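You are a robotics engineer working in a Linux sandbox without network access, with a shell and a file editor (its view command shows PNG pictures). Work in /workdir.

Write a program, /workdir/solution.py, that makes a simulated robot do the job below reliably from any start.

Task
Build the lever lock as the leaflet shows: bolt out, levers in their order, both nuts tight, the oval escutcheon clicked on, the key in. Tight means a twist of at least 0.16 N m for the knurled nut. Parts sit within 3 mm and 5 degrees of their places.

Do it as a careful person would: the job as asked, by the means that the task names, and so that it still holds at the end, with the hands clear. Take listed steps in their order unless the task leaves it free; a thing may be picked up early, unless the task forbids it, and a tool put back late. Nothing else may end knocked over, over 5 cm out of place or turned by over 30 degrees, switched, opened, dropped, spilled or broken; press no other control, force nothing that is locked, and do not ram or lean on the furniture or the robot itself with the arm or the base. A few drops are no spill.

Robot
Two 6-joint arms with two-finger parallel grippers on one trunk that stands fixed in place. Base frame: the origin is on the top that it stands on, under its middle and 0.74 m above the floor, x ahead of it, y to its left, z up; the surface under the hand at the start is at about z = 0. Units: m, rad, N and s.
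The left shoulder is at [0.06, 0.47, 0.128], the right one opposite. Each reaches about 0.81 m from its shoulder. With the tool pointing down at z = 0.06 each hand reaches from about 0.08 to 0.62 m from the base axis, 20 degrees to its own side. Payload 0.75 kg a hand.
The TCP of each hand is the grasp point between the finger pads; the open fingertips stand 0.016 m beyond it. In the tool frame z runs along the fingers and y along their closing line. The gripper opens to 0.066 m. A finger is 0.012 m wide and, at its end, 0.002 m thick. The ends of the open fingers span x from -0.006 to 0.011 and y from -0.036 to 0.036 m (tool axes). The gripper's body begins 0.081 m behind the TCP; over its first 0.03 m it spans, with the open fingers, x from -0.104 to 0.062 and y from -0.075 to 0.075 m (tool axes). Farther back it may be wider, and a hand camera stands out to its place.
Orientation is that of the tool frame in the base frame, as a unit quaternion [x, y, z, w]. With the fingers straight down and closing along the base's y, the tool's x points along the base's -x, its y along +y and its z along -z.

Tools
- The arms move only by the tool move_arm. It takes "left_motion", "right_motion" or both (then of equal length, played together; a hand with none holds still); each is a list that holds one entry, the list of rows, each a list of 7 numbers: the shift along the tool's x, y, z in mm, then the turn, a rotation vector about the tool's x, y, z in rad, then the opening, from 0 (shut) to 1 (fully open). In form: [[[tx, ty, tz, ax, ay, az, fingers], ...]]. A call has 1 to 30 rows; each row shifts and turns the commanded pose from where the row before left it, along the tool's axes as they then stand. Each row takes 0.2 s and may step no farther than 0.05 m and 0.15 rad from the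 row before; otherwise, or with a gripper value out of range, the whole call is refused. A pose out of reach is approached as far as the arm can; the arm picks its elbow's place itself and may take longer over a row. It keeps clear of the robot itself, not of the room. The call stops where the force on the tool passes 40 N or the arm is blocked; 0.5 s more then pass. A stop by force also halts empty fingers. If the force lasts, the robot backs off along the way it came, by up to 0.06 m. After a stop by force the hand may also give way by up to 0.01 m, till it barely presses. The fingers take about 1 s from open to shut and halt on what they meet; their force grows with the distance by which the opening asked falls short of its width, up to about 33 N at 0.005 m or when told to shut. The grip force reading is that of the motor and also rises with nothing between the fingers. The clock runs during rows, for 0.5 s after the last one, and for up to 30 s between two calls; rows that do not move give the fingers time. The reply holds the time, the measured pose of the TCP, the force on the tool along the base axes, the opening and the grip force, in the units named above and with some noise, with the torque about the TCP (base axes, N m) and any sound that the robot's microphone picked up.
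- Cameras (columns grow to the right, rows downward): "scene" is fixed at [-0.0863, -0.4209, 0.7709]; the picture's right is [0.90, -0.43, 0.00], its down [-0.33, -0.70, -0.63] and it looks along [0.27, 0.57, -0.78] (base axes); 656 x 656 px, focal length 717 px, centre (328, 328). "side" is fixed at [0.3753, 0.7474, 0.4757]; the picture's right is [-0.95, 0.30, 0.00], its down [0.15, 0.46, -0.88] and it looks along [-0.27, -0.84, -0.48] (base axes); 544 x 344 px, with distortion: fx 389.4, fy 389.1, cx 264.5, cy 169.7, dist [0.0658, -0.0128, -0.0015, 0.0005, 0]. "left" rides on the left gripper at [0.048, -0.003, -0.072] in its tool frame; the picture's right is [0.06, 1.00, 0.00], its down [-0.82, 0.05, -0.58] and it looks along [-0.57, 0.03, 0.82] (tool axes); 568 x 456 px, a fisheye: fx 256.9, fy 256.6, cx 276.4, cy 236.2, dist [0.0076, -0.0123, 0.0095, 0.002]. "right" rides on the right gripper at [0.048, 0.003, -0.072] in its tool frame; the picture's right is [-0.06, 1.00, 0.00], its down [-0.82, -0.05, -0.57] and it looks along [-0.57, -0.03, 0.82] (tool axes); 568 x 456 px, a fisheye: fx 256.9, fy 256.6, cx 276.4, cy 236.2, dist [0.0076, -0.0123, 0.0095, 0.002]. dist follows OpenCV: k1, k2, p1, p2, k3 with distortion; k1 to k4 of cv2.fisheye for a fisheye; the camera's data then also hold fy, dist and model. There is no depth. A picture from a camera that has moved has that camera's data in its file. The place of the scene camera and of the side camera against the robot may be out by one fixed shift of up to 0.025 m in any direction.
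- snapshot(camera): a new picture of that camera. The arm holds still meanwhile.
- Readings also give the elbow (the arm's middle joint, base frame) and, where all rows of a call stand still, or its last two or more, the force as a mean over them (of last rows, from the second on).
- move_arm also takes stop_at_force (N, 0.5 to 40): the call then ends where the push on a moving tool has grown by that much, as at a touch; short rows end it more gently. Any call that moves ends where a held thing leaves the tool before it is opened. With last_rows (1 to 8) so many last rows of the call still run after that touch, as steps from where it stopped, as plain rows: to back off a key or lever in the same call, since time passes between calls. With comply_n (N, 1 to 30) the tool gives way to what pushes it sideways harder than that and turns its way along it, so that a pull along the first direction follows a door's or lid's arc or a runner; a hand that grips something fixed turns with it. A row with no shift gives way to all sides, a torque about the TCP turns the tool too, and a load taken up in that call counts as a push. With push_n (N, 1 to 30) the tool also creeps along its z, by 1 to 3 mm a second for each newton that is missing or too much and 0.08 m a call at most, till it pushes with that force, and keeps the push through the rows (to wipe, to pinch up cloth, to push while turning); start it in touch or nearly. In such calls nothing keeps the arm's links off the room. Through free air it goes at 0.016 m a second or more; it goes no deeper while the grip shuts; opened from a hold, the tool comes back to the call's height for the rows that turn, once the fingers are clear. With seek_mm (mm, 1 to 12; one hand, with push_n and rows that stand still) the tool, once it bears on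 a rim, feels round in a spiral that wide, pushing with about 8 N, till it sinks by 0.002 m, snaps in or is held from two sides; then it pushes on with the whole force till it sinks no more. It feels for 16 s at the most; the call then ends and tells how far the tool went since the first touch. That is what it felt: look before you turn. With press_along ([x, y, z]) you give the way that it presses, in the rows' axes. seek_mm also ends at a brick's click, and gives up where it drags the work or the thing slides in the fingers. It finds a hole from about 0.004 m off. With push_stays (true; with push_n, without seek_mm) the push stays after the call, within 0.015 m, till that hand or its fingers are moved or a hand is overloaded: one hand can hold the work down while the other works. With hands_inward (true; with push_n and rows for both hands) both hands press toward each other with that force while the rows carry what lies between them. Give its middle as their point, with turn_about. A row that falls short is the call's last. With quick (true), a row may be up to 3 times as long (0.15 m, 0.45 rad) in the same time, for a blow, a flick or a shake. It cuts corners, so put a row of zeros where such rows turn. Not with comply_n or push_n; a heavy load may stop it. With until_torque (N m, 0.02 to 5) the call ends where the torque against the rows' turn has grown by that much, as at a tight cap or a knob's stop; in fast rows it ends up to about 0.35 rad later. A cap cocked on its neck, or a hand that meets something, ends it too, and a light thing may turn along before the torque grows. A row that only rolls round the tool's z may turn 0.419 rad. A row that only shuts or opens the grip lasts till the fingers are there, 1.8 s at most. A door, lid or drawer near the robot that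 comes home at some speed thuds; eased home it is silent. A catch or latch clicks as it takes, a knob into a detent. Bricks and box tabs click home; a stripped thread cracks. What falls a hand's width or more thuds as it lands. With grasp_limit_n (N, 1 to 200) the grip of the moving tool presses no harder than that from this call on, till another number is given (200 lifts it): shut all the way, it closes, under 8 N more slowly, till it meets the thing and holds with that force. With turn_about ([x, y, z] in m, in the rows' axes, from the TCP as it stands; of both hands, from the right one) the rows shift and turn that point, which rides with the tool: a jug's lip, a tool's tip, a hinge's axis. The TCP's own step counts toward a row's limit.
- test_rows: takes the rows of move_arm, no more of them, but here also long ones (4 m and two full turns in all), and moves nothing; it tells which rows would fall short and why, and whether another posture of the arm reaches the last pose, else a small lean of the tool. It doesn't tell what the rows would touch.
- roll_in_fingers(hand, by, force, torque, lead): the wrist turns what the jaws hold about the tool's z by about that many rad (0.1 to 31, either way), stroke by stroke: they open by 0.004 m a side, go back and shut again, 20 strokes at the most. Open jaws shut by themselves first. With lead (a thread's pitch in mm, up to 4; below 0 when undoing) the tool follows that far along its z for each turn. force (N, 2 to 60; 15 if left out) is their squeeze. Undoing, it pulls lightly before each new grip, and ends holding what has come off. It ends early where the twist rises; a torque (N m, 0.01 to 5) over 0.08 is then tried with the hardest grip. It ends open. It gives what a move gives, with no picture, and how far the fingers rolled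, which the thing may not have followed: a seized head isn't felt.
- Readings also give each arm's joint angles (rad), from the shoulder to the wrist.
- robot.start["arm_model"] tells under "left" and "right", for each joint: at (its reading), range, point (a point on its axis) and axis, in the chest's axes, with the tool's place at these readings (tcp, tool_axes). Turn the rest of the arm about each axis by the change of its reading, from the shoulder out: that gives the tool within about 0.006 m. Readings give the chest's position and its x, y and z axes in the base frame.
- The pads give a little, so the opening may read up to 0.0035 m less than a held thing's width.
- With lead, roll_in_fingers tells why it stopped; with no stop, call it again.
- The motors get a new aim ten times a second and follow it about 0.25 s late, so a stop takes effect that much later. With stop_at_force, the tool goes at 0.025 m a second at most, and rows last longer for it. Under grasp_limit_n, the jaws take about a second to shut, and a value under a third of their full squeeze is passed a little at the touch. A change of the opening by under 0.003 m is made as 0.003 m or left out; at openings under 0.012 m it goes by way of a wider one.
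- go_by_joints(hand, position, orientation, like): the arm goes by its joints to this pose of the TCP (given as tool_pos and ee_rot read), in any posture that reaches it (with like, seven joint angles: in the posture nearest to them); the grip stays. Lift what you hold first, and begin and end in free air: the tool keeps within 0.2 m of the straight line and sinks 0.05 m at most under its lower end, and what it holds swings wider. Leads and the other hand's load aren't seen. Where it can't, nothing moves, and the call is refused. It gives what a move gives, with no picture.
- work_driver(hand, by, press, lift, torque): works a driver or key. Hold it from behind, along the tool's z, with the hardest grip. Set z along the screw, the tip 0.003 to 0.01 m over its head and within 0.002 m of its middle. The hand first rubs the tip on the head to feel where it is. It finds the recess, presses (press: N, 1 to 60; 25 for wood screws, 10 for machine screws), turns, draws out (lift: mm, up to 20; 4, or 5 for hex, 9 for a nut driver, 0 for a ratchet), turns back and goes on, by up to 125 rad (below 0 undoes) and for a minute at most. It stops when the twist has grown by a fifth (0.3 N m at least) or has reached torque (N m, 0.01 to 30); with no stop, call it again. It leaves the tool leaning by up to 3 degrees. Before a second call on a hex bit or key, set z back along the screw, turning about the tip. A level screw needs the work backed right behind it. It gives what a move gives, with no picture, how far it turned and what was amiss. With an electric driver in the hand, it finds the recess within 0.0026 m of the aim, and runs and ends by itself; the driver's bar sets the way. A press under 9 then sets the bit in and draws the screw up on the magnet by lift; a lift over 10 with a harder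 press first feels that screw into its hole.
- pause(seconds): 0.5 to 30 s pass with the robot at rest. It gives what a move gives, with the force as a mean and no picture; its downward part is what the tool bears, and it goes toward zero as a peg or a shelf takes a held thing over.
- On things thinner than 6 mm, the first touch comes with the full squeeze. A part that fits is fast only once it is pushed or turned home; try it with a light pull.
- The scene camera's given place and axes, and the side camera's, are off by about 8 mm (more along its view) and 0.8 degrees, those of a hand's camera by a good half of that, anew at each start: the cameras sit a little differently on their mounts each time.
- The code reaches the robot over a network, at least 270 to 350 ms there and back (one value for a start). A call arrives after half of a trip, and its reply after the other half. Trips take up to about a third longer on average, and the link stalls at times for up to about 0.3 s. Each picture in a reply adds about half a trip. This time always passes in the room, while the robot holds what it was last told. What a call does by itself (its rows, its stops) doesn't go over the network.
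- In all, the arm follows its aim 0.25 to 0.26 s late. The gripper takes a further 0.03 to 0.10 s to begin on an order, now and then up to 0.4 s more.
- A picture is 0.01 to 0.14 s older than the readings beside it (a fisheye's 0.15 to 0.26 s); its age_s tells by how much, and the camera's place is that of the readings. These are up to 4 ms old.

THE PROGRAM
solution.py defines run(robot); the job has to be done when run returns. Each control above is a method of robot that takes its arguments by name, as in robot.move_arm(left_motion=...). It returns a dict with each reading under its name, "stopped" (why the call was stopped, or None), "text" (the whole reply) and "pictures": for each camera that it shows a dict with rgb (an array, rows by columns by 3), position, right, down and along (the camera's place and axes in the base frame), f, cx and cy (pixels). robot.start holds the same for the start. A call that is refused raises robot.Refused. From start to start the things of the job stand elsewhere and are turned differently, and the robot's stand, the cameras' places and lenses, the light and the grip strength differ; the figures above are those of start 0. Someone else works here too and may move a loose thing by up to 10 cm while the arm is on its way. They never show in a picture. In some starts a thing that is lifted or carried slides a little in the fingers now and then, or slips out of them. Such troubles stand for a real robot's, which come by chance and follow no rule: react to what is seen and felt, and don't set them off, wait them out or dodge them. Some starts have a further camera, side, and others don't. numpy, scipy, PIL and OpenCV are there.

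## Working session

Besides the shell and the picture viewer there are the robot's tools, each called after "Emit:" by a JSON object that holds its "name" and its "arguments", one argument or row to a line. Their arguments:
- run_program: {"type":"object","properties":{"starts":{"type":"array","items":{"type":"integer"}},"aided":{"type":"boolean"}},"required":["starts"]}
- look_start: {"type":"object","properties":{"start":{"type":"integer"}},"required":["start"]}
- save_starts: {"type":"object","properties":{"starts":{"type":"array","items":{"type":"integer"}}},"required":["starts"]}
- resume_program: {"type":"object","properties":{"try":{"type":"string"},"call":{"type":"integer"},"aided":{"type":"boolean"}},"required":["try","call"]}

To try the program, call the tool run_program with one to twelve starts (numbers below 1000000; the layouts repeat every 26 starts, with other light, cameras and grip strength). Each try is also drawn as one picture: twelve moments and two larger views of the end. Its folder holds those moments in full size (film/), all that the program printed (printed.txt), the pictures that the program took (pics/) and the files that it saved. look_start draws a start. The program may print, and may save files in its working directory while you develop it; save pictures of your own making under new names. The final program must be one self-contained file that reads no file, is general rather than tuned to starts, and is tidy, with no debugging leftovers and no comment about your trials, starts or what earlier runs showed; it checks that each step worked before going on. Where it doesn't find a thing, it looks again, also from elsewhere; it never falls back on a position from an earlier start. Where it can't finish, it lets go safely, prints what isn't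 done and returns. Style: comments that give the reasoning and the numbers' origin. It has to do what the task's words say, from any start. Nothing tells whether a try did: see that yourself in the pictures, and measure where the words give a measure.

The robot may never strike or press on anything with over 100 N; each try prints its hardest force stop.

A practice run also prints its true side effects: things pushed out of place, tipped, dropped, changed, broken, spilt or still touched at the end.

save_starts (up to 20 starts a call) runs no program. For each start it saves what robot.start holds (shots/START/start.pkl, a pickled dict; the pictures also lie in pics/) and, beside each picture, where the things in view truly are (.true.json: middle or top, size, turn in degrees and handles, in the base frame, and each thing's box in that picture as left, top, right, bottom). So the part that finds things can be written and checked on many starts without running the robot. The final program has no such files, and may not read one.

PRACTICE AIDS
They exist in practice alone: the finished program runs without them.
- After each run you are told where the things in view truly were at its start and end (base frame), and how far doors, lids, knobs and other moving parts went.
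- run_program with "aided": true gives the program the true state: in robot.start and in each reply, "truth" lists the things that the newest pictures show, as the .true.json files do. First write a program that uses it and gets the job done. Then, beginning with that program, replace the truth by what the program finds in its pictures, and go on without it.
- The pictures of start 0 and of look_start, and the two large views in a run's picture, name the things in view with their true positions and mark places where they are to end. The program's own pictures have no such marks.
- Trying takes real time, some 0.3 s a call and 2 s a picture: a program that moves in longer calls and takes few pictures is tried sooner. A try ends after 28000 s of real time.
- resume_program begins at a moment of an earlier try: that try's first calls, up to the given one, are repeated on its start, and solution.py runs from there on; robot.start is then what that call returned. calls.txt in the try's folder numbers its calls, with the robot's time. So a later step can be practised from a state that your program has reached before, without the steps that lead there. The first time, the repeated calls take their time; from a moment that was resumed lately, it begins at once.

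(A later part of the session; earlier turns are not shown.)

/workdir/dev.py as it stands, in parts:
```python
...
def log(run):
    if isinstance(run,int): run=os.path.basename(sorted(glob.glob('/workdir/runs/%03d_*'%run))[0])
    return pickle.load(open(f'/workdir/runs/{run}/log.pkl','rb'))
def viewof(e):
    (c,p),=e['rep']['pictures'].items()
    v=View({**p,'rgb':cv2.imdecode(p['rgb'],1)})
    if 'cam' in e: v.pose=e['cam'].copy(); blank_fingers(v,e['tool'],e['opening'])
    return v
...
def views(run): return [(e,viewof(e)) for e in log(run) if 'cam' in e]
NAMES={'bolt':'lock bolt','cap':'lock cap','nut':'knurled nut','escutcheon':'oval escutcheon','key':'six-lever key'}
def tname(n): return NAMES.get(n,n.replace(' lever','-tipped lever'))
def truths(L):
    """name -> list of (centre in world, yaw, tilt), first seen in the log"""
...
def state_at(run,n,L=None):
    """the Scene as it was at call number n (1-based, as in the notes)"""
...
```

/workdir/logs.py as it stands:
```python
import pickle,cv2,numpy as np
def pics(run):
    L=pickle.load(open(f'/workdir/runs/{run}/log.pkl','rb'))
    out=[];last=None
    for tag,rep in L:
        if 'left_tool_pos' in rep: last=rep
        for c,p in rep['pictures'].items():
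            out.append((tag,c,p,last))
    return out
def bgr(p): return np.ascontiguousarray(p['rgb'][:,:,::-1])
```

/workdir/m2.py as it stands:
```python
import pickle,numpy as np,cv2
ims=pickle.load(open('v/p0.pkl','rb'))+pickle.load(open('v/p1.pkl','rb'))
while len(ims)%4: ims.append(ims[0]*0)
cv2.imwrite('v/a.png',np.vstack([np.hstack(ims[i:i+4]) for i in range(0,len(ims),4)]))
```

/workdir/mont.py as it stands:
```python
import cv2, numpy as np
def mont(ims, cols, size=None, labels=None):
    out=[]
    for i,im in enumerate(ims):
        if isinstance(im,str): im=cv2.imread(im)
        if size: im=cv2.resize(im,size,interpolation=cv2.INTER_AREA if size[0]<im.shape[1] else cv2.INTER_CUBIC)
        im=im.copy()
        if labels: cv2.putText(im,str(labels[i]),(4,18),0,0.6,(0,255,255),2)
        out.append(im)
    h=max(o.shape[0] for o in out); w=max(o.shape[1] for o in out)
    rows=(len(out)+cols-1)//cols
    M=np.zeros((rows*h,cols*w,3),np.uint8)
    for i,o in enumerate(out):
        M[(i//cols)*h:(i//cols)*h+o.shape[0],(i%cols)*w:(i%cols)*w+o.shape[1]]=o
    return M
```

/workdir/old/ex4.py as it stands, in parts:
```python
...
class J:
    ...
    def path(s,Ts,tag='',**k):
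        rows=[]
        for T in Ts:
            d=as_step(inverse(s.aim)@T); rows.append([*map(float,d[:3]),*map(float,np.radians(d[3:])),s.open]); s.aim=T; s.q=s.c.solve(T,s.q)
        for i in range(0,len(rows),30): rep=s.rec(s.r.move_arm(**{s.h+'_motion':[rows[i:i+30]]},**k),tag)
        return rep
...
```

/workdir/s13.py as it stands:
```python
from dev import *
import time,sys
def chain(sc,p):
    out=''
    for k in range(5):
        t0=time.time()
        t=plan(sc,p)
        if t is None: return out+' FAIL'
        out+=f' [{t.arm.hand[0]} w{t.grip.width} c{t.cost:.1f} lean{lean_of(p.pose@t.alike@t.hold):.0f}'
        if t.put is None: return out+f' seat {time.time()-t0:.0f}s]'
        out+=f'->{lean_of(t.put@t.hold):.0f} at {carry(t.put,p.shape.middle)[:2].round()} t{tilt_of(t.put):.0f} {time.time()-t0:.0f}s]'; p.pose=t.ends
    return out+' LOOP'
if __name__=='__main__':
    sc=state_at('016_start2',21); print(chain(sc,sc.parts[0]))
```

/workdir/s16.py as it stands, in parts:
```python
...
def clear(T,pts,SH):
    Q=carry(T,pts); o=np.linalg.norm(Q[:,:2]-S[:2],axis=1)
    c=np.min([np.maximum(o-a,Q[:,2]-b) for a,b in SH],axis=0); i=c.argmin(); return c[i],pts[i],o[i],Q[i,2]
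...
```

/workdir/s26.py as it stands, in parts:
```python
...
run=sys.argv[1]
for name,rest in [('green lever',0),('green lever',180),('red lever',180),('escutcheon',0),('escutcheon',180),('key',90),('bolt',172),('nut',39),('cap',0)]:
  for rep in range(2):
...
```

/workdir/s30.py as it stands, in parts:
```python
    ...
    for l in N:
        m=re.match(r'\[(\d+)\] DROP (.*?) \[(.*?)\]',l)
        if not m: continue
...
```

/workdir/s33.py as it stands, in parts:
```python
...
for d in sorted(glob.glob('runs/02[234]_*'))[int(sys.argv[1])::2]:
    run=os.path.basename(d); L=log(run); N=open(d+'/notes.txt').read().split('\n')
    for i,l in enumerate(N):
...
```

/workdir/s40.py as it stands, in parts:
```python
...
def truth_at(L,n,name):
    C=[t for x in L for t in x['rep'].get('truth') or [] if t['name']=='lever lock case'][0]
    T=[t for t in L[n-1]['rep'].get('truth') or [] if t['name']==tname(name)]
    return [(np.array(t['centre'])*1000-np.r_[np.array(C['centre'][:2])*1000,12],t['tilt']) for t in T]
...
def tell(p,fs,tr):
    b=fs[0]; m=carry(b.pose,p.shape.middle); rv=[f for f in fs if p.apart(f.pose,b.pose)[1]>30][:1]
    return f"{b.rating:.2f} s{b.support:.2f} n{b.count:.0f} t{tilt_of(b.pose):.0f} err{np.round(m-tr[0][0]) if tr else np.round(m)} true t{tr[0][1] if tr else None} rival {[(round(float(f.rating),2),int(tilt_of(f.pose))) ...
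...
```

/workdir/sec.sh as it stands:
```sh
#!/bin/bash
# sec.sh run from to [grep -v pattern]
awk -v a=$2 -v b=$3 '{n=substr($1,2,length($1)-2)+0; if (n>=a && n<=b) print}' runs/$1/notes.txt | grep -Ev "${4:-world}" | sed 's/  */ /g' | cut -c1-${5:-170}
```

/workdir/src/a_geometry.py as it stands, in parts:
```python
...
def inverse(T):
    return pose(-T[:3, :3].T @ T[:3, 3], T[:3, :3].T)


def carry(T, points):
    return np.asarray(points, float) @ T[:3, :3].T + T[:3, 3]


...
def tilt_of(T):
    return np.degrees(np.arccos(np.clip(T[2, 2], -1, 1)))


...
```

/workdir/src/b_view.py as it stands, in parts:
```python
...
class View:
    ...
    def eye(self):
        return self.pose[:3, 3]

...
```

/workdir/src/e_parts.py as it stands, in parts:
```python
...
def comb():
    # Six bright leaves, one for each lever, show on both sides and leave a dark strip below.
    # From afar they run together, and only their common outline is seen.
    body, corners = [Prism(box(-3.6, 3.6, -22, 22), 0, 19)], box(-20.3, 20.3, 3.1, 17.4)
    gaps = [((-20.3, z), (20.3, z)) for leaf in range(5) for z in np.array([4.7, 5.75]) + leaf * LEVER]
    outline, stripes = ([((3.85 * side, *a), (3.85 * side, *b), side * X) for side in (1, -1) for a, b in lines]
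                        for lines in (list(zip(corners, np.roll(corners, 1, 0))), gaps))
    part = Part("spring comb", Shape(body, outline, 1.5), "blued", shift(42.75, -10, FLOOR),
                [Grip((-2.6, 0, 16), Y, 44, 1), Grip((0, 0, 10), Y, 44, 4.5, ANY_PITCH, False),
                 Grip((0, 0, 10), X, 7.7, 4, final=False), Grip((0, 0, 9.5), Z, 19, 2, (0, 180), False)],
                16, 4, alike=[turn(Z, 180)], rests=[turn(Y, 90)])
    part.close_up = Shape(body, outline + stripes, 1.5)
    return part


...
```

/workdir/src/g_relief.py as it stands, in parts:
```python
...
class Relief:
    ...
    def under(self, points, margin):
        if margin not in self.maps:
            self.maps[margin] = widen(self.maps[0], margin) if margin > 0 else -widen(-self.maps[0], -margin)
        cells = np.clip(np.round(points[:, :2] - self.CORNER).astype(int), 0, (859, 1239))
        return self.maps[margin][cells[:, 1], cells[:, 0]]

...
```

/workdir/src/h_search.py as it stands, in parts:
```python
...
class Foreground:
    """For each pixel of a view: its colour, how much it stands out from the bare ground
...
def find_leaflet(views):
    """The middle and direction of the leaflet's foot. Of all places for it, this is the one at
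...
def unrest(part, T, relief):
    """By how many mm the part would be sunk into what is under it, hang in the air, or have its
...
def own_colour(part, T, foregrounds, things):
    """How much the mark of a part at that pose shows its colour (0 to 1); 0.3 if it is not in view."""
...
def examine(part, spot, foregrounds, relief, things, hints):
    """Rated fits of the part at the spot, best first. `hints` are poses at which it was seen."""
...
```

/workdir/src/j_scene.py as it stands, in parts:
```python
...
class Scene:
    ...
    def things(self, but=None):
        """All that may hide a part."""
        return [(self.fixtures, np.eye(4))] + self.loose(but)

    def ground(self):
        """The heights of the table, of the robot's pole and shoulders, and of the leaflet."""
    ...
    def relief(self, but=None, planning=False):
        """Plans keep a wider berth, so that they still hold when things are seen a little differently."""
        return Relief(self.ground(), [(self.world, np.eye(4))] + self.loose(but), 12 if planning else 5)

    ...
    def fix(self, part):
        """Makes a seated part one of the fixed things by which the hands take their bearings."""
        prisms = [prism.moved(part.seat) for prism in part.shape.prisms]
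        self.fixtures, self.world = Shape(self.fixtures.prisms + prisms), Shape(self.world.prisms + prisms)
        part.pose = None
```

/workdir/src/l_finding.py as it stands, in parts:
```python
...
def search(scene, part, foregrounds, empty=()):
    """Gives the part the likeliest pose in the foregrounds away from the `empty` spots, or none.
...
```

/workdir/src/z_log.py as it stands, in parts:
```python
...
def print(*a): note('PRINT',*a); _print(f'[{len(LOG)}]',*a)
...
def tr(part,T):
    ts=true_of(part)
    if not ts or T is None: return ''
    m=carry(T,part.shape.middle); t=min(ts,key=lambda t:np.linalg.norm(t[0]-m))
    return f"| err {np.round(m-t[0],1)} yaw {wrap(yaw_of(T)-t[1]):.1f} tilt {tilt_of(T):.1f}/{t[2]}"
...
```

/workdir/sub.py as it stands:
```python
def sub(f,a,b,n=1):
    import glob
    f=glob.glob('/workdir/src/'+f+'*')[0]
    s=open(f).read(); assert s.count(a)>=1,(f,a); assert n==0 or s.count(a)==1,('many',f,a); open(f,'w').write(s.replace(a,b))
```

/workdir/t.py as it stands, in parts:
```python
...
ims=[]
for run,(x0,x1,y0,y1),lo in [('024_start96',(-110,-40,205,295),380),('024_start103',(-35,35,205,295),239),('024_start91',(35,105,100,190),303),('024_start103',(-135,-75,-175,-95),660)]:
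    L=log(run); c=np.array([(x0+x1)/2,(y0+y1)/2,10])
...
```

```bash
cd /workdir; cat > t2.py <<'E'
from s40 import *
run='025_start119'; L=log(run)
for ns in ([70],[85,89]):
    sc=state_at(run,ns[0],L); p=sc.parts[10]; p.upset=True; sc.fix(sc.parts[9]); F=[Foreground(viewof(L[n-1]),sc.ground()) for n in ns]
    hint=L[ns[0]-1]['parts'][10]; tr=sorted(truth_at(L,ns[0],'nut'),key=lambda t:np.linalg.norm(t[0]-hint[:3,3]))
    for spot in (carry(hint,p.mark),tr[0][0]):
        print(ns,tell(p,examine(p,spot,F,sc.relief(p),sc.things(p),[hint]),tr))
E
python3 t2.py; ./sec.sh 025_start126 193 235 'world' 175 | head -50
```

```text
[70] 0.70 s0.69 n74 t91 err[-40.   0.  18.] true t159 rival [(0.51, 68)]
[70] 0.51 s0.49 n75 t68 err[-40.  -1.  17.] true t159 rival [(0.43, 27)]
[85, 89] 0.50 s0.40 n148 t84 err[-43.  12.  17.] true t159 rival [(0.4, 91)]
[85, 89] 0.51 s0.42 n199 t162 err[-4. -0. 12.] true t159 rival [(0.47, 89)]
[193] move 20.0 miss [0.43 0.56 0.1 ] 0.30deg F [-0.3, 1.0, -0.3] open 31.7
[194] hand red lever 0.91 n174 d [-0.96 -0.23 -0.13 -0.08 -0.11 1.12] seat [ 48.09 152.96 24.92 -0.13 -0.21 1.2 ] | err [ 0. -0.1 1.1] yaw 0.2 tilt 0.2/0
[194] -- lead_in
[195] move 142.0 miss [ 0.13 1.64 -1.2 ] 0.47deg F [-0.2, 1.4, -0.5] open 31.7
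[195] DROP red lever [29.9 11.1 51.8] y0 t0
[196] grip 40.7 -> 40.7 0.2
[197] grip 0 -> 0.0 21.0
[197] PRINT Trouble: the left hand was stopped on its way
[197] -- put_away
[198] grip 4.0 -> 4.0 0.0
[199] move 5.5 miss [ 0.56 -0.11 -1.47] 0.32deg F [0.6, -0.1, 0.4] open 4.0
[199] -- put_away
[199] -- find
[200] move 32.3 miss [ 0.1 0.73 -0.83] 0.39deg F [0.5, -0.4, -0.7] open 65.7
[201] examine red lever at [33. -2. 25.] 1 [(0.41, 14), (0.41, 13), (0.41, 15), (0.39, 11)] | err [ 0. -0.3 1.1] yaw -0.3 tilt 14.4/17
[203] move 11.9 miss [-0.6 -0.85 -0.43] 0.24deg F [-0.1, 0.3, -0.2] open 65.7
[204] examine red lever at [33. -2. 25.] 2 [(0.36, 15), (0.33, 15), (0.29, 11), (0.27, 10)] | err [ 0. -0.1 0.6] yaw -0.2 tilt 16.0/17
[204] inspect red lever False [30.7 10.8 23.5] y0 t0
[205] move 88.3 miss [ 0.08 0.48 -1.43] 0.16deg F [0.5, -2.0, 0.4] open 65.7
[208] move 12.3 miss [-0.4 -1.28 0.47] 0.28deg F [1.2, -3.1, 0.5] open 65.7
[211] move 16.8 miss [0.47 2.07 0.4 ] 0.27deg F [-0.4, 0.4, 0.2] open 65.7
[212] examine red lever at [ 32. -16. 6.] 3 [(0.48, 10), (0.48, 10), (0.48, 10), (0.42, 0)] | err [-0.2 0.1 -0.5] yaw 0.1 tilt 10.6/17
[212] search red lever None
[214] move 342.1 miss [-1.71 0.33 -1.39] 1.15deg F [-1.4, -0.5, -0.1] open 65.7
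[215] move 318.5 miss [-0.75 -3.23 -4.92] 1.12deg F [-1.1, -1.8, -0.5] open 66.0
[217] move 114.2 miss [ 0.08 2.17 -1.64] 0.13deg F [2.0, 1.1, 0.6] open 66.0
[219] move 198.6 miss [ 1.72 -1.86 0.11] 0.81deg F [0.3, 0.6, -0.1] open 66.0
[221] move 301.9 miss [-2.92 0.99 -3.04] 1.27deg F [0.2, -0.4, 1.0] open 66.0
[222] move 363.8 miss [ 2.56 0.23 -4.74] 0.82deg F [1.2, -2.7, 1.4] open 65.7
[224] move 178.7 miss [-0.71 -0.39 -0.28] 0.33deg F [1.2, -1.2, -0.1] open 65.7
[226] move 199.0 miss [-0.02 -0.52 -0.77] 0.94deg F [0.6, -1.9, 1.1] open 65.7
[227] examine red lever at [34. 0. 6.] 6 [(1.32, 19), (1.31, 15), (0.88, 166), (0.87, 168)] | err [0.4 0.1 1.5] yaw 0.0 tilt 19.4/17
[227] search red lever [31.4 11.1 28.5] y0 t19
[228] move 191.8 miss [-2.84 2.4 -1.51] 0.60deg F [-0.4, 1.4, 0.0] open 65.7
[229] examine red lever at [34. -2. 29.] 1 [(0.86, 16), (0.8, 11), (0.8, 11), (0.8, 11)] | err [-0.1 -0.1 1. ] yaw -0.1 tilt 16.7/17
[229] inspect red lever True [30.9 10.9 28. ] y-0 t17
[229] take left 3.0 lean 0 [ -4.99 23.77 10.8 118.41 118.54 17.74] 44.34291109959794 None 8.4s
[229] -- pick
[231] move 8.8 miss [ 1.51 0.31 -1.18] 0.28deg F [-0.5, 0.4, -0.9] open 44.6
[232] track red lever 0.80 n187 d [ 0.12 0.28 -0.16 -0.07 -0.35 -0.15] | err [-0. 0.2 0.7] yaw -0.2 tilt 16.3/17
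[232] rating 0.35
[233] move 31.6 miss [ 1.96 -1.47 2.44] 0.17deg F [-0.2, 1.8, -0.4] open 44.6
[234] move 3.5 miss [-0.51 -0.79 -0.94] 0.24deg F [0.4, -0.8, -0.7] open 44.6
[235] track red lever 0.80 n181 d [-0.03 0.24 0.02 0.29 -0.16 0.22] | err [-0.1 0.5 0.9] yaw -0.0 tilt 16.2/17
```

```bash
cd /workdir; cat > s41.py <<'E'
# regression: first close picture after each drop; rating terms of the best fit and of the fit nearest the truth
from s40 import *
import re
jobs=[]
for d in sorted(glob.glob('runs/02[45]_*')):
    for l in open(d+'/notes.txt'):
        m=re.match(r'\[(\d+)\] DROP (.*?) \[',l)
        if m and m[2]!='key': jobs.append((os.path.basename(d),int(m[1]),m[2]))
k=int(sys.argv[1]); last=None
runs=sorted({j[0] for j in jobs})[k::2]
for run,n,name in jobs:
    if run not in runs: continue
    if run!=last: L=log(run); last=run
    ns=[i+1 for i in range(n,min(n+14,len(L))) if 'cam' in L[i] and L[i]['hold'] is None and truth_at(L,i+1,name)][:1]
    if not ns: continue
    sc=state_at(run,ns[0],L); hint=None
    c=[p for p in sc.parts if p.name==name]; tr=truth_at(L,ns[0],name)
    P=L[ns[0]-1]['parts']; eye=L[ns[0]-1]['cam'][:3,3]
    p=min((q for q in c if P[sc.parts.index(q)] is not None),key=lambda q:np.linalg.norm(P[sc.parts.index(q)][:2,3]-eye[:2])); hint=P[sc.parts.index(p)]; p.upset=True
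    if P[9] is None and name!='cap': sc.fix(sc.parts[9])
    m0=carry(hint,p.shape.middle); tr=sorted(tr,key=lambda t:np.linalg.norm(t[0]-m0))
    if np.linalg.norm((tr[0][0]-m0)[:2])>25: continue
    F=[Foreground(viewof(L[ns[0]-1]),sc.ground())]
    fs=examine(p,carry(hint,p.mark),F,sc.relief(p),sc.things(p),[hint]); T=fs[0].pose
    print(run[2:3]+run[9:],n,name[:6],tr[0][0].round().astype(int),tell(p,fs,tr),'u%.1f c%.2f'%(unrest(p,T,sc.relief(p)),own_colour(p,T,F,sc.things(p))),flush=True)
E
python3 s41.py 0 > o0.txt 2>&1 & python3 s41.py 1 > o1.txt 2>&1; wait; cat o0.txt o1.txt | sed 's/  */ /g; s/true //; s/\. / /g' | cut -c1-130
```

```text
4100 36 spring [ 27 -73 23] 0.09 s0.65 n68 t10 err[-23 6 -10.] t56 rival [(0.04, 89)] u0.0 c0.01
4100 289 bolt [ 51 -26 36] 0.99 s0.91 n283 t1 err[-0 0 -2.] t0 rival [(0.83, 162)] u0.0 c0.62
4100 357 white [-2 10 9] 1.15 s0.92 n185 t8 err[-1 1 -0.] t8 rival [(0.71, 89)] u0.0 c0.85
4100 509 cap [ 2 -66 48] 0.26 s0.65 n469 t14 err[-0 0 1.] t14 rival [(0.24, 9)] u13.3 c0.89
4100 581 nut [ 86 -166 7] 1.24 s0.95 n93 t2 err[ 1 0 -0.] t0 rival [(1.0, 179)] u0.0 c0.33
4100 664 nut [ -6 -251 11] 0.82 s0.72 n75 t90 err[-1 -1 1.] t90 rival [(0.46, 39)] u0.0 c0.44
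4100 755 escutc [-28 -22 40] 0.97 s0.86 n115 t4 err[ 1 1 -1.] t3 rival [(0.9, 172)] u0.0 c0.45
484 32 spring [113 134 10] 0.83 s0.73 n158 t13 err[-2 1 2.] t0 rival [(0.69, 89)] u0.0 c0.51
484 75 ward b [-32 7 25] 1.09 s0.92 n160 t1 err[-1 -1 0.] t0 rival [(0.84, 73)] u1.2 c0.57
484 117 bolt [137 -98 11] 1.13 s0.87 n304 t22 err[-1 -1 -0.] t23 rival [(0.5, 159)] u0.0 c0.91
484 160 red le [66 76 8] 1.19 s0.91 n182 t23 err[0 0 0.] t24 rival [(0.49, 89)] u0.0 c0.25
484 575 escutc [-29 -32 36] 0.57 s0.67 n114 t31 err[ 0 4 -2.] t32 rival [(0.45, 159)] u0.0 c0.35
487 71 ward b [ 89 -17 8] 1.01 s0.88 n153 t0 err[-0 0 1.] t0 rival [(0.64, 84)] u0.2 c0.81
487 211 red le [60 50 13] 0.62 s0.96 n87 t89 err[ -9 -37 3.] t50 rival [(0.6, 46)] u0.3 c0.01
487 532 white [-13 50 23] 1.03 s0.90 n187 t5 err[-0 0 1.] t6 rival [(0.68, 173)] u0.0 c0.81
487 612 black [ 77 158 11] 1.10 s0.87 n197 t1 err[-0 -0 1.] t0 rival [(0.67, 176)] u0.0 c0.90
487 715 cap [ -2 -115 19] 0.91 s0.69 n453 t11 err[-1 0 1.] t12 rival [(0.36, 0)] u0.0 c0.77
487 764 nut [ -5 -226 7] 1.17 s0.95 n93 t1 err[-1 -1 0.] t0 rival [(0.95, 179)] u0.0 c0.36
487 914 escutc [-67 -93 2] 1.39 s0.96 n119 t0 err[ 0 -1 -1.] t0 rival [(1.32, 179)] u0.0 c0.39
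490 32 spring [108 46 10] 1.03 s0.80 n161 t2 err[-0 0 -0.] t0 rival [(0.43, 89)] u0.0 c0.30
490 77 ward b [ -35 -157 22] 0.72 s0.76 n146 t0 err[-1 -0 1.] t1 rival [(0.55, 95)] u0.0 c0.76
490 305 green [-6 87 15] 0.67 s0.92 n176 t23 err[ 0 -1 0.] t23 rival [(0.45, 96)] u10.4 c0.62
490 377 purple [20 27 28] 0.80 s0.76 n130 t98 err[ 14 -20 6.] t11 rival [(0.64, 11)] u1.1 c0.35
490 415 cap [ -1 -85 30] 0.63 s0.71 n452 t21 err[0 0 0.] t22 rival [(0.25, 9)] u7.0 c0.65
490 565 nut [ 35 -216 7] 1.22 s0.94 n93 t1 err[ 0 -2 0.] t0 rival [(0.99, 179)] u0.0 c0.35
495 68 ward b [ -80 -216 8] 1.13 s0.89 n164 t2 err[-1 0 2.] t180 rival [(0.81, 91)] u0.5 c0.38
495 143 bolt [ 119 -123 13] 1.18 s0.93 n248 t0 err[ 1 -0 -1.] t0 rival [(0.88, 170)] u0.0 c0.36
495 294 black [ 76 166 11] 1.15 s0.90 n197 t0 err[1 0 1.] t0 rival [(0.3, 93)] u0.0 c0.92
495 458 nut [ 10 -218 7] 1.15 s0.96 n93 t3 err[ 1 -1 0.] t0 rival [(0.93, 176)] u0.0 c0.38
5110 33 cap [ -2 -131 12] 0.56 s0.76 n453 t4 err[ 0 -1 1.] t5 rival [] u0.0 c0.19
5110 152 nut [ 7 -128 7] 0.97 s0.87 n82 t20 err[ 1 -0 1.] t0 rival [(0.75, 168)] u0.0 c0.74
5110 212 escutc [ -78 -104 2] 1.43 s0.96 n120 t0 err[-1 0 -1.] t0 rival [(1.33, 166)] u0.0 c0.44
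5116 172 red le [ 55 107 6] 1.08 s0.93 n190 t21 err[0 0 2.] t22 rival [(0.06, 89)] u0.0 c0.19
5116 656 blue l [30 39 28] 0.80 s0.74 n184 t32 err[0 1 1.] t36 rival [(0.29, 19)] u0.0 c0.57
5119 267 escutc [-60 -87 8] 1.28 s0.97 n106 t13 err[-1 1 -1.] t15 rival [(0.93, 34)] u0.0 c0.41
5124 31 cap [ 2 -83 29] 0.55 s0.68 n461 t18 err[1 0 1.] t18 rival [(0.25, 9)] u7.0 c0.59
5128 217 blue l [ 17 192 1] 1.23 s0.94 n189 t1 err[ 1 -0 1.] t0 rival [(0.88, 177)] u0.0 c0.89
4103 88 ward b [-152 125 4] 1.05 s0.80 n170 t24 err[-0 -0 -0.] t24 rival [(0.6, 63)] u0.0 c0.55
4103 162 red le [ 65 123 11] 0.84 s0.91 n193 t0 err[-0 0 1.] t0 rival [(0.56, 86)] u6.5 c0.65
4103 332 black [67 63 8] 1.17 s0.86 n188 t23 err[-1 -0 1.] t24 rival [(0.55, 80)] u0.0 c0.43
4103 546 nut [ 45 -203 11] 0.78 s0.63 n64 t88 err[ 0 -2 1.] t90 rival [(0.4, 170)] u0.0 c0.64
4103 636 escutc [ -90 -123 8] 1.21 s0.94 n116 t22 err[ 1 -0 -1.] t22 rival [(1.01, 158)] u0.0 c0.43
486 36 spring [149 -19 -8] 0.70 s0.72 n198 t89 err[ 1 -0 -1.] t90 rival [(0.62, 89)] u0.1 c0.65
486 143 ward b [ -16 -287 8] 1.18 s0.84 n169 t2 err[-1 0 2.] t1 rival [(0.94, 165)] u0.0 c0.25
486 244 red le [33 22 26] 0.65 s0.78 n184 t35 err[ 1 -1 1.] t39 rival [(0.22, 89)] u0.0 c0.25
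486 449 white [-41 92 13] 1.26 s0.94 n167 t20 err[-1 -0 1.] t20 rival [(0.44, 83)] u0.0 c0.96
489 208 red le [67 76 7] 0.92 s0.91 n181 t23 err[-0 -1 2.] t24 rival [(0.38, 84)] u7.0 c0.24
489 326 white [-43 78 16] 1.02 s0.75 n162 t24 err[ 0 -0 0.] t27 rival [(0.49, 89)] u0.0 c0.86
489 426 green [-1 37 20] 1.02 s0.92 n181 t12 err[-0 -0 -0.] t12 rival [(0.18, 89)] u1.5 c0.37
489 492 cap [ -2 -108 25] 0.60 s0.49 n457 t13 err[ 1 2 -1.] t17 rival [(0.25, 10)] u0.0 c0.55
489 581 nut [ 46 -156 7] 1.22 s0.94 n93 t2 err[1 0 0.] t0 rival [(0.96, 177)] u0.0 c0.27
489 649 nut [ 0 -164 7] 1.26 s0.94 n93 t5 err[-1 -1 0.] t0 rival [(1.01, 176)] u0.0 c0.27
489 712 escutc [-31 -32 37] 0.91 s0.69 n115 t145 err[ 0 0 -3.] t34 rival [(0.64, 130)] u0.7 c0.49
491 303 black [ 87 166 8] 1.21 s0.92 n188 t25 err[1 0 0.] t25 rival [(0.31, 90)] u0.0 c0.50
491 370 green [10 9 21] 0.69 s0.75 n177 t32 err[0 1 1.] t36 rival [(0.45, 155)] u0.0 c0.12
491 421 purple [22 0 30] 1.03 s0.82 n188 t5 err[-1 1 0.] t5 rival [(0.54, 178)] u0.0 c0.59
491 665 escutc [ -86 -117 7] 1.18 s0.97 n117 t20 err[-2 -3 -0.] t21 rival [(0.98, 155)] u0.0 c0.42
496 380 green [-61 215 1] 1.22 s0.94 n187 t1 err[ 0 -1 2.] t0 rival [(0.91, 179)] u0.0 c0.86
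496 532 cap [ -3 -86 29] 0.61 s0.70 n460 t21 err[-0 1 0.] t21 rival [(-0.08, 0)] u7.0 c0.77
496 642 nut [ -11 -221 7] 1.10 s0.94 n93 t3 err[-0 -1 1.] t0 rival [(0.83, 176)] u0.0 c0.27
496 727 escutc [-64 -90 7] 1.23 s0.96 n113 t12 err[ 1 -1 0.] t13 rival [(1.06, 170)] u0.0 c0.47
5111 100 bolt [ 133 -194 13] 1.20 s0.92 n252 t1 err[ 1 -0 -2.] t0 rival [(1.08, 169)] u0.3 c0.94
5111 179 red le [59 93 11] 1.13 s0.95 n194 t1 err[-0 -0 1.] t0 rival [(0.65, 179)] u0.0 c0.38
5111 244 white [-64 125 7] 1.15 s0.82 n178 t29 err[-1 0 1.] t29 rival [(0.73, 155)] u0.0 c0.83
5111 357 black [ 73 216 8] 1.19 s0.91 n202 t11 err[ 0 -0 1.] t12 rival [(0.46, 92)] u0.0 c0.73
5118 126 escutc [ -97 -135 11] 1.31 s0.97 n122 t19 err[-1 0 -1.] t20 rival [(1.24, 163)] u0.0 c0.42
5121 33 spring [156 173 -2] 0.89 s0.81 n147 t160 err[-2 -2 0.] t0 rival [(0.85, 7)] u0.0 c0.85
5121 203 red le [ 58 106 7] 1.26 s0.95 n197 t12 err[1 0 0.] t14 rival [(0.24, 89)] u0.0 c0.93
5121 270 white [-21 54 23] 1.07 s0.85 n188 t5 err[ 2 -1 1.] t6 rival [(0.55, 92)] u0.0 c0.81
5121 320 blue l [ 30 175 1] 1.34 s0.95 n190 t1 err[ 1 -1 1.] t0 rival [(0.97, 178)] u0.0 c0.89
5121 372 black [ 78 193 8] 1.12 s0.87 n189 t12 err[ 2 -1 1.] t12 rival [(0.62, 168)] u1.4 c0.80
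5126 195 red le [31 12 27] 0.57 s0.86 n191 t14 err[ 0 -1 1.] t17 rival [(0.48, 83)] u0.0 c0.32
5126 318 white [ 3 -2 8] 1.13 s0.92 n185 t8 err[-7 15 0.] t8 rival [(1.06, 89)] u0.0 c0.92
5126 375 blue l [ 42 134 1] 1.26 s0.95 n189 t1 err[-8 15 2.] t0 rival [(0.91, 177)] u0.3 c0.93
```

```bash
cd /workdir; python3 - <<'E'
from sub import sub
sub('h_', "borne = points[clear < hanging + 2]", "borne = points[clear < hanging + 4]")
sub('h_', '''    # What could not be taken may be something else that looks like it.
''', '''    # Seen on edge, a part is a mere line, of which there are many.
    found.rating -= 0.15 * any(tilt_of(found.pose @ inverse(perch)) < 30 for perch in part.perches)
    # What could not be taken may be something else that looks like it.
''')
E
sed -i 's/^    if run not in runs: continue/    if run not in runs or (len(sys.argv)>2 and f"{run[9:]}:{n}" not in sys.argv[2].split(",")): continue/' s41.py
S=100:509,87:211,90:305,90:377,90:415,124:31,103:162,89:208,96:532,126:195,110:33,84:575,89:712
python3 s41.py 0 $S > o0.txt 2>&1 & python3 s41.py 1 $S > o1.txt 2>&1; wait; cat o0.txt o1.txt | sed 's/  */ /g; s/true //; s/\. / /g' | cut -c1-130; ./sec.sh 025_start126 235 262 'world' 175 | head -30
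```

```text
4100 509 cap [ 2 -66 48] 0.54 s0.65 n469 t14 err[-0 0 1.] t14 rival [(0.24, 9)] u6.3 c0.89
484 575 escutc [-29 -32 36] 0.57 s0.67 n114 t31 err[ 0 4 -2.] t32 rival [(0.45, 159)] u0.0 c0.35
487 211 red le [60 50 13] 0.60 s0.60 n168 t46 err[-2 -1 7.] t50 rival [(0.48, 88)] u4.2 c0.49
490 305 green [-6 87 15] 0.67 s0.92 n176 t23 err[ 0 -1 0.] t23 rival [(0.3, 96)] u10.4 c0.62
490 377 purple [20 27 28] 0.68 s0.69 n130 t97 err[ 13 -19 6.] t11 rival [(0.64, 11)] u0.8 c0.54
490 415 cap [ -1 -85 30] 0.63 s0.71 n452 t21 err[0 0 0.] t22 rival [(0.25, 9)] u7.0 c0.65
5110 33 cap [ -2 -131 12] 0.56 s0.76 n453 t4 err[ 0 -1 1.] t5 rival [] u0.0 c0.19
5124 31 cap [ 2 -83 29] 0.55 s0.68 n461 t18 err[1 0 1.] t18 rival [(0.25, 9)] u7.0 c0.59
4103 162 red le [ 65 123 11] 0.84 s0.91 n193 t1 err[-0 0 1.] t0 rival [(0.51, 156)] u6.5 c0.65
489 208 red le [67 76 7] 1.20 s0.91 n181 t23 err[-0 -1 2.] t24 rival [(0.38, 84)] u0.0 c0.24
489 712 escutc [-31 -32 37] 1.08 s0.85 n116 t36 err[ 1 2 -0.] t34 rival [(0.91, 145)] u0.7 c0.49
496 532 cap [ -3 -86 29] 0.61 s0.70 n460 t21 err[-0 1 0.] t21 rival [(-0.08, 0)] u7.0 c0.77
5126 195 red le [31 12 27] 0.57 s0.86 n191 t14 err[ 0 -1 1.] t17 rival [(0.34, 83)] u0.0 c0.32
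[235] track red lever 0.80 n181 d [-0.03 0.24 0.02 0.29 -0.16 0.22] | err [-0.1 0.5 0.9] yaw -0.0 tilt 16.2/17
[236] move 10.6 miss [-0.55 -0.11 0.46] 0.18deg F [-0.3, 0.4, 0.1] open 44.6
[237] grip 0 -> 1.3 33.3
[238] move 20.0 miss [ 0.15 0.69 -17.24] 0.76deg F [8.5, -4.5, -3.4] open 1.4
[239] hand red lever 0.22 n105 d [-0.16 -0.04 0.25 0.04 0.37 -0.17] seat [24.21 18.81 37.89 -1.37 14.71 0.21] | err [-1.1 -0.2 7.1] yaw 0.2 tilt 14.8/86
[239] -- set_down
[240] STOPPED move_arm stopped in row 8 (left hand): the force on the tool passed its limit at 40 N (the readings are from after the stop); the commanded pose is now the measu
[240] move 156.1 miss [-31.22 99.76 21.64] 12.61deg F [4.2, -8.5, 1.9] open 1.6
[240] PRINT Trouble: the left hand was stopped on its way
[240] -- put_away
[241] move 14.1 miss [ 0.54 2.84 -5.99] 0.54deg F [3.0, -6.8, -3.8] open 1.4
[242] hand red lever 0.28 n104 d [ 0.42 0.06 0.06 0.14 -1.02 0.57] seat [ 30.14 -25.61 32.78 5.33 12.01 0.61] | err [ 4.9 -31.7 -1.1] yaw -0.4 tilt 13.1/86
[242] -- set_down
[243] move 111.1 miss [-2.26 7.66 -2.36] 1.44deg F [-2.3, 2.0, -0.3] open 1.2
[244] hand red lever 0.20 n103 d [-0.13 -0.21 -0.03 -0.11 0.24 -0.84] seat [ 61.91 -121. 3.06 1.36 0.63 -0.88] | err [ 10.8 -12.2 -15. ] yaw -167.9 tilt 1.5/75
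[245] move 10.0 miss [-0.37 -0.18 2.54] 0.21deg F [0.0, 0.3, 0.9] open 1.2
[246] move 0.9 miss [0.39 1.03 0.98] 0.26deg F [-2.3, 3.4, -0.5] open 1.2
[247] grip 12.3 -> 12.1 0.1
[248] move 36.6 miss [-0.61 2.56 -6.87] 1.16deg F [-0.7, 3.1, -1.1] open 12.2
[249] grip 66.0 -> 66.0 0.1
[249] -- put_away
[249] -- find
[251] move 15.0 miss [-2.02 -1.43 0.09] 0.27deg F [0.7, -3.3, 0.4] open 66.0
[252] examine red lever at [ 90. -150. 2.] 1 [(0.21, 0), (0.12, 179), (-0.25, 110), (-0.26, 0)] | err [ 2.4 -15.9 -0.9] yaw -18.2 tilt 0.1/5
[255] move 45.1 miss [-0.53 0.16 0.19] 0.49deg F [-1.3, 2.0, -0.6] open 66.0
[256] examine red lever at [ 90. -150. 2.] 2 [(-0.02, 179), (-0.14, 66), (-0.24, 114), (-0.24, 115)] | err [ 7.9 -16.2 -0.9] yaw 161.2 tilt 179.9/5
[256] inspect red lever False [ 87.5 -137. 1.2] y0 t0
[257] move 80.1 miss [ 0.54 1.05 -2.03] 0.30deg F [0.9, -0.2, -0.8] open 66.0
[261] move 74.6 miss [ 0.55 -0.26 1.02] 0.47deg F [1.0, -2.4, 0.2] open 66.0
```

```bash
cd /workdir; grep -n "def skin" -A14 src/a_geometry.py; cat > t2.py <<'E'
from s40 import *
for run,n,name in (('025_start124',31,'cap'),('024_start90',305,'green lever'),('024_start103',162,'red lever')):
    L=log(run); n=[i+1 for i in range(n,n+14) if 'cam' in L[i] and L[i]['hold'] is None][0]
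    sc=state_at(run,n,L); p=[q for q in sc.parts if q.name==name][0]; p.upset=True; hint=L[n-1]['parts'][sc.parts.index(p)]
    F=[Foreground(viewof(L[n-1]),sc.ground())]; rel=sc.relief(p)
    T=examine(p,carry(hint,p.mark),F,rel,sc.things(p),[hint])[0].pose
    P=carry(T,p.shape.skin); c=P[:,2]-rel.under(P,2); h=max(c.min(),0)
    print(name,'min',c.min().round(1),'sunk',(rel.under(P,-2)-P[:,2]).max().round(1),'low',P[:,2].min().round(1),'hull',cv2.convexHull(P[c<h+4,:2].astype(np.float32))[::3,0].round().tolist(),'w',carry(T,(p.mark+p.shape.middle)/2))
E
python3 t2.py
```

```text
132:    def skin(self):
133-        """Points at most 4 mm apart round both of its ends."""
134-        round_ = np.vstack([a + side * np.linspace(0, 1, int(np.linalg.norm(side) / 4) + 1, False)[:, None]
135-                            for a, side in zip(self.starts, self.sides)])
136-        return carry(self.frame, np.vstack([np.c_[round_, np.full(len(round_), z)] for z in (self.z0, self.z1)]))
137-
138-    def contains(self, points):
139-        """Even-odd test of plane points against the outline and its holes."""
140-        rel = points[:, None] - self.starts
141-        rise = self.sides[:, 1]
142-        spans = (rel[..., 1] >= 0) != (rel[..., 1] >= rise)
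143-        return (spans & ((cross2(self.sides, rel) > 0) == (rise > 0))).sum(1) % 2 == 1
144-
145-    def hides(self, points, eye):
146-        """Which lines of sight from `points` to `eye` run through this prism."""
cap min 0.5 sunk -0.7 low 0.7 hull [[52.0, -55.0], [13.0, -140.0], [46.0, -139.0], [51.0, -139.0], [52.0, -135.0]] w [  2.26 -82.03  27.65]
green lever min -11.6 sunk 11.4 low 0.2 hull [[10.0, 61.0], [10.0, 77.0], [3.0, 114.0], [2.0, 120.0], [-2.0, 121.0], [-23.0, 116.0], [-25.0, 112.0], [-11.0, 62.0], [7.0, 58.0]] w [-4.58 80.41 18.38]
red lever min 0.4 sunk -0.5 low 10.2 hull [[82.0, 136.0], [65.0, 137.0], [81.0, 124.0], [82.0, 130.0]] w [ 66.05 116.51  12.33]
```

```bash
cd /workdir; python3 - <<'E'
from sub import sub
sub('h_', "- within - 2, 0, 7)", "- within - 2, 0, 5)")
sub('k_', "(0, 25, -25), (0, 20, -20))", "(0, 25, -25), range(-30, 31, 15))")
E
python3 s35.py 0 025_start126:318 100:357 & python3 s35.py 1 025_start126:195 025_start116:656; wait; python3 m2.py;  ./sec.sh 025_start126 318 375 'world|move|examine|put_away' 175 | head -12
```

```text
025_start126 201 red lever true [31. 12. 27.] 17 | best 0.57 0.86 t14 [ 0.  -1.3  1.1] rival [(np.float64(0.34), 83)] 3s
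025_start126 324 white lever true [ 3. -2.  8.] 8 | best 1.13 0.92 t8 [-7.4 15.2  0.4] rival [(np.float64(0.13), 88)] 3s
   clear left c17.2 w25.3 open30.5 lean15 roll-15 tipz6.2 8s
024_start100 363 white lever true [-2. 10.  9.] 8 | best 1.14 0.92 t8 [-0.8  0.6 -0.2] rival [(np.float64(0.56), 91)] 3s
   clear left c3.8 w31.9 open44.7 lean0 roll-0 tipz21.8 13s
025_start116 661 blue lever true [30. 39. 28.] 36 | best 0.8 0.74 t32 [0.5 0.9 0.9] rival [(np.float64(0.64), 94)] 4s
   clear left c10.7 w22.5 open37.9 lean0 roll-0 tipz7.3 8s
   clear left c4.9 w28.3 open41.7 lean30 roll30 tipz31.0 12s
[318] DROP white lever [ 0.6 15.6 43.4] y-0 t1
[319] grip 34.9 -> 34.8 0.1
[320] grip 0 -> 0.0 26.3
[320] PRINT Trouble: the left hand was stopped on its way
[321] grip 4.0 -> 4.0 0.0
[322] -- find
[324] inspect white lever True [-4.4 13.2 8.4] y6 t8
[324] take None
[324] PRINT Trouble: no way to take the white lever
[325] grip 70.0 -> 66.0 0.1
[325] -- find
[327] inspect white lever True [-4.3 13.1 8.7] y6 t8
```

View /workdir/v/a.png

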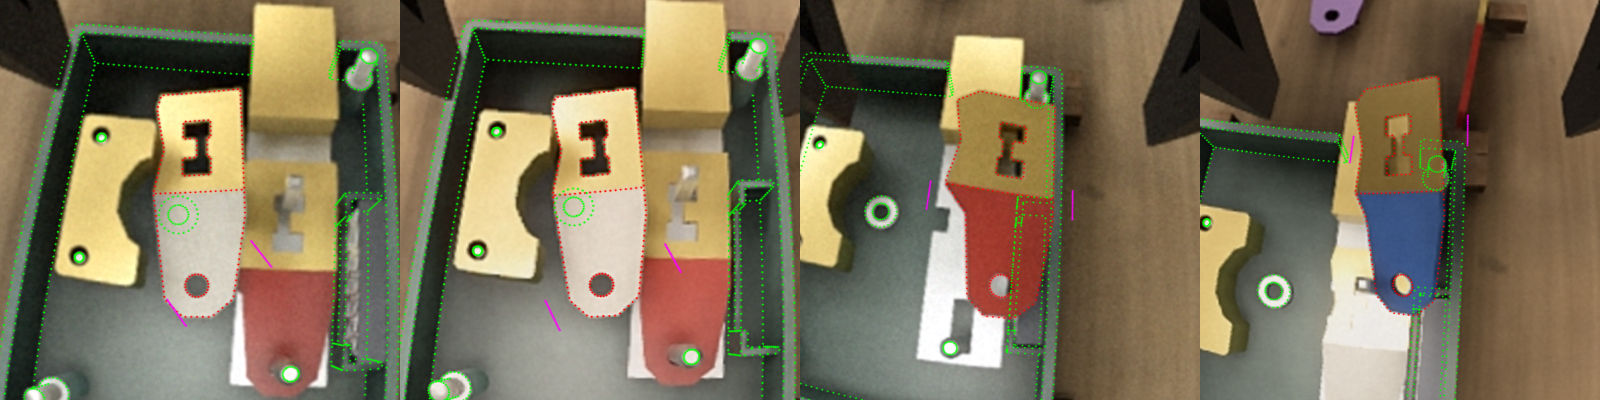

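```bash
cd /workdir; python3 - <<'E'
from sub import sub
sub('g_', '''        """How far the hand has to rise for its fingers, at all the openings, and for the points
        of its load to be just clear of what is within `margin` of them. The body stays 4 mm up."""
''', '''        """How far the hand has to rise for its fingers, at the openings and between them, and for the
        points of its load to be just clear of what is within `margin` of them. The body stays 4 mm up."""
        openings = np.linspace(min(openings), max(openings), int(np.ptp(openings) / (5 + 2 * margin) + 1.99))
''')
E
cat s17.py; cat > s42.py <<'E'
# survey regression
from dev import *
import time
for run in sys.argv[1:]:
    L=log(run); n=next(i for i,e in enumerate(L) if e['tag']=='spring comb'); sc=state_at(run,n,L); T=truths(L[:n])
    V=[viewof(e) for e in L[:n] if 'cam' in e]; sc.leaflet=find_leaflet(V); t0=time.time()
    for p in sc.parts: p.pose=None
    F=[Foreground(v,sc.ground()) for v in V]; order=("cap", "lever", "bolt", "escutcheon", "block", "nut", "key", "comb"); out=[]
    G=sys.modules['dev'].__dict__; ex=G['examine']; R=[]
    def ex2(*a): fs=ex(*a); R.extend(fs[:1]); return fs
    G['examine']=ex2
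    for p in sorted(sc.parts,key=lambda p:order.index(p.name.split()[-1])):
        R.clear(); search(sc,p,F); rs=sorted([f.rating for f in R])[::-1]
        e=None if p.pose is None else min(np.linalg.norm((p.middle-t[0])[:2]) for t in T[tname(p.name)])
        out.append(f"{p.name[:3]} {rs[0] if rs else 0:.2f}"+(f"/{rs[1]:.2f}" if len(rs)>1 else "")+("" if e is not None and e<5 else f" !{e and round(e)}"))
    G['examine']=ex
    print(run,'%.0fs'%(time.time()-t0),', '.join(out),flush=True)
E
R=$(ls runs | grep -E "^02[23]_"); A=$(echo $R | tr ' ' '\n' | awk 'NR%2'); B=$(echo $R | tr ' ' '\n' | awk 'NR%2==0'); python3 s42.py $A > o0.txt 2>&1 & python3 s42.py $B > o1.txt 2>&1; wait; cat o0.txt o1.txt
```

```text
from s13 import *
for run in sys.argv[1:]:
    sc,V,TR=offline(run); sc.leaflet,P=pickle.load(open('v/%s.pkl'%run,'rb'))
    for p,T in zip(sc.parts,P): p.pose=T
    for p in sc.parts:
        if p.pose is None: print(run,p.name,'NONE'); continue
        print(run,p.name,chain(sc,p),flush=True); p.pose=p.seat
        if p.name=='cap': sc.fix(p)
022_start54 45s cap 1.13, red 1.28, whi 1.23, blu 1.31, bla 1.25, gre 1.33, pur 1.28, bol 1.30/0.28, esc 1.34, war 1.23/0.31, nut 1.15, nut 0.86/0.59, key 0.87, spr 1.00
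022_start59 31s cap 1.12, red 1.27, whi 1.19, blu 1.30, bla 1.24, gre 1.31, pur 1.27, bol 1.18/0.42, esc 1.31, war 1.18, nut 1.06, nut 1.11, key 0.88, spr 0.95
022_start72 28s cap 1.11, red 1.26, whi 1.19/0.71, blu 1.28, bla 1.22, gre 1.21, pur 1.22, bol 1.30/0.46, esc 1.31, war 1.14, nut 1.04, nut 1.16, key 0.91, spr 1.03
022_start81 31s cap 1.07, red 1.23, whi 1.17/0.70, blu 1.16, bla 1.14, gre 1.21, pur 1.20, bol 1.23, esc 1.31, war 1.15/0.27, nut 1.17, nut 1.24, key 0.80, spr 0.92
023_start108 81s cap 1.08, red 1.28, whi 1.20, blu 1.23, bla 1.23, gre 1.29, pur 1.25, bol 0.89/0.40, esc 1.32, war 0.48/0.44 !None, nut 1.20, nut 1.22/0.56, key 0.93, spr 1.02
023_start61 46s cap 1.08, red 1.30, whi 1.24/0.72, blu 1.28, bla 1.26, gre 1.31, pur 1.28, bol 1.34, esc 1.32, war 1.23/0.33, nut 1.16, nut 0.99, key 0.88, spr 0.99
023_start68 42s cap 1.08, red 1.27, whi 1.19, blu 1.28, bla 1.26, gre 1.30, pur 1.26, bol 1.26, esc 1.28, war 1.23/0.36, nut 1.17, nut 1.10, key 0.99, spr 1.03
023_start75 72s cap 1.07, red 1.29, whi 1.22, blu 1.20, bla 1.24, gre 1.18, pur 1.26, bol 0.88/0.34, esc 1.30, war 1.24/0.34, nut 1.02, nut 1.03, key 0.81, spr 1.07
022_start57 36s cap 1.14, red 1.29, whi 1.22, blu 1.29, bla 1.26, gre 1.32, pur 1.27, bol 1.14, esc 1.34, war 1.11/0.26, nut 1.16, nut 0.94, key 0.89, spr 0.96
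022_start62 37s cap 1.14, red 1.29, whi 1.20, blu 1.33, bla 1.27, gre 1.27, pur 1.25, bol 1.20, esc 1.31, war 1.11/0.55, nut 1.12, nut 1.16, key 0.96, spr 0.77/0.51
022_start73 23s cap 1.08, red 1.29, whi 1.19, blu 1.33, bla 1.28, gre 1.33, pur 1.28, bol 1.16, esc 1.28, war 1.06, nut 1.10, nut 0.93, key 0.83, spr 0.96
022_start82 39s cap 1.11, red 1.26, whi 1.23, blu 1.27, bla 1.22, gre 1.29, pur 1.26, bol 0.91, esc 1.29, war 0.46/0.46 !None, nut 1.18, nut 1.18, key 0.93, spr 0.98
023_start58 36s cap 1.15, red 1.28, whi 1.22, blu 1.24, bla 1.23, gre 1.22, pur 1.22, bol 1.09, esc 1.33, war 1.24, nut 1.14, nut 0.95, key 0.93, spr 1.16
023_start67 79s cap 1.10, red 1.30, whi 1.21, blu 1.31, bla 1.26, gre 1.32, pur 1.29, bol 0.82/0.59, esc 1.30, war 0.59/0.46 !5, nut 1.17, nut 0.88/0.53, key 0.92, spr 0.95
023_start71 70s cap 0.99, red 1.24, whi 1.17, blu 1.24, bla 1.20, gre 1.30, pur 1.25, bol 0.89/0.36, esc 1.30, war 1.13/0.22, nut 1.05, nut 1.08, key 0.88, spr 1.05
023_start76 46s cap 1.10, red 1.28, whi 1.24, blu 1.30, bla 1.23, gre 1.27, pur 1.27, bol 1.09, esc 1.30, war 1.21/0.34, nut 1.08, nut 1.15, key 0.96, spr 0.86/0.57
```

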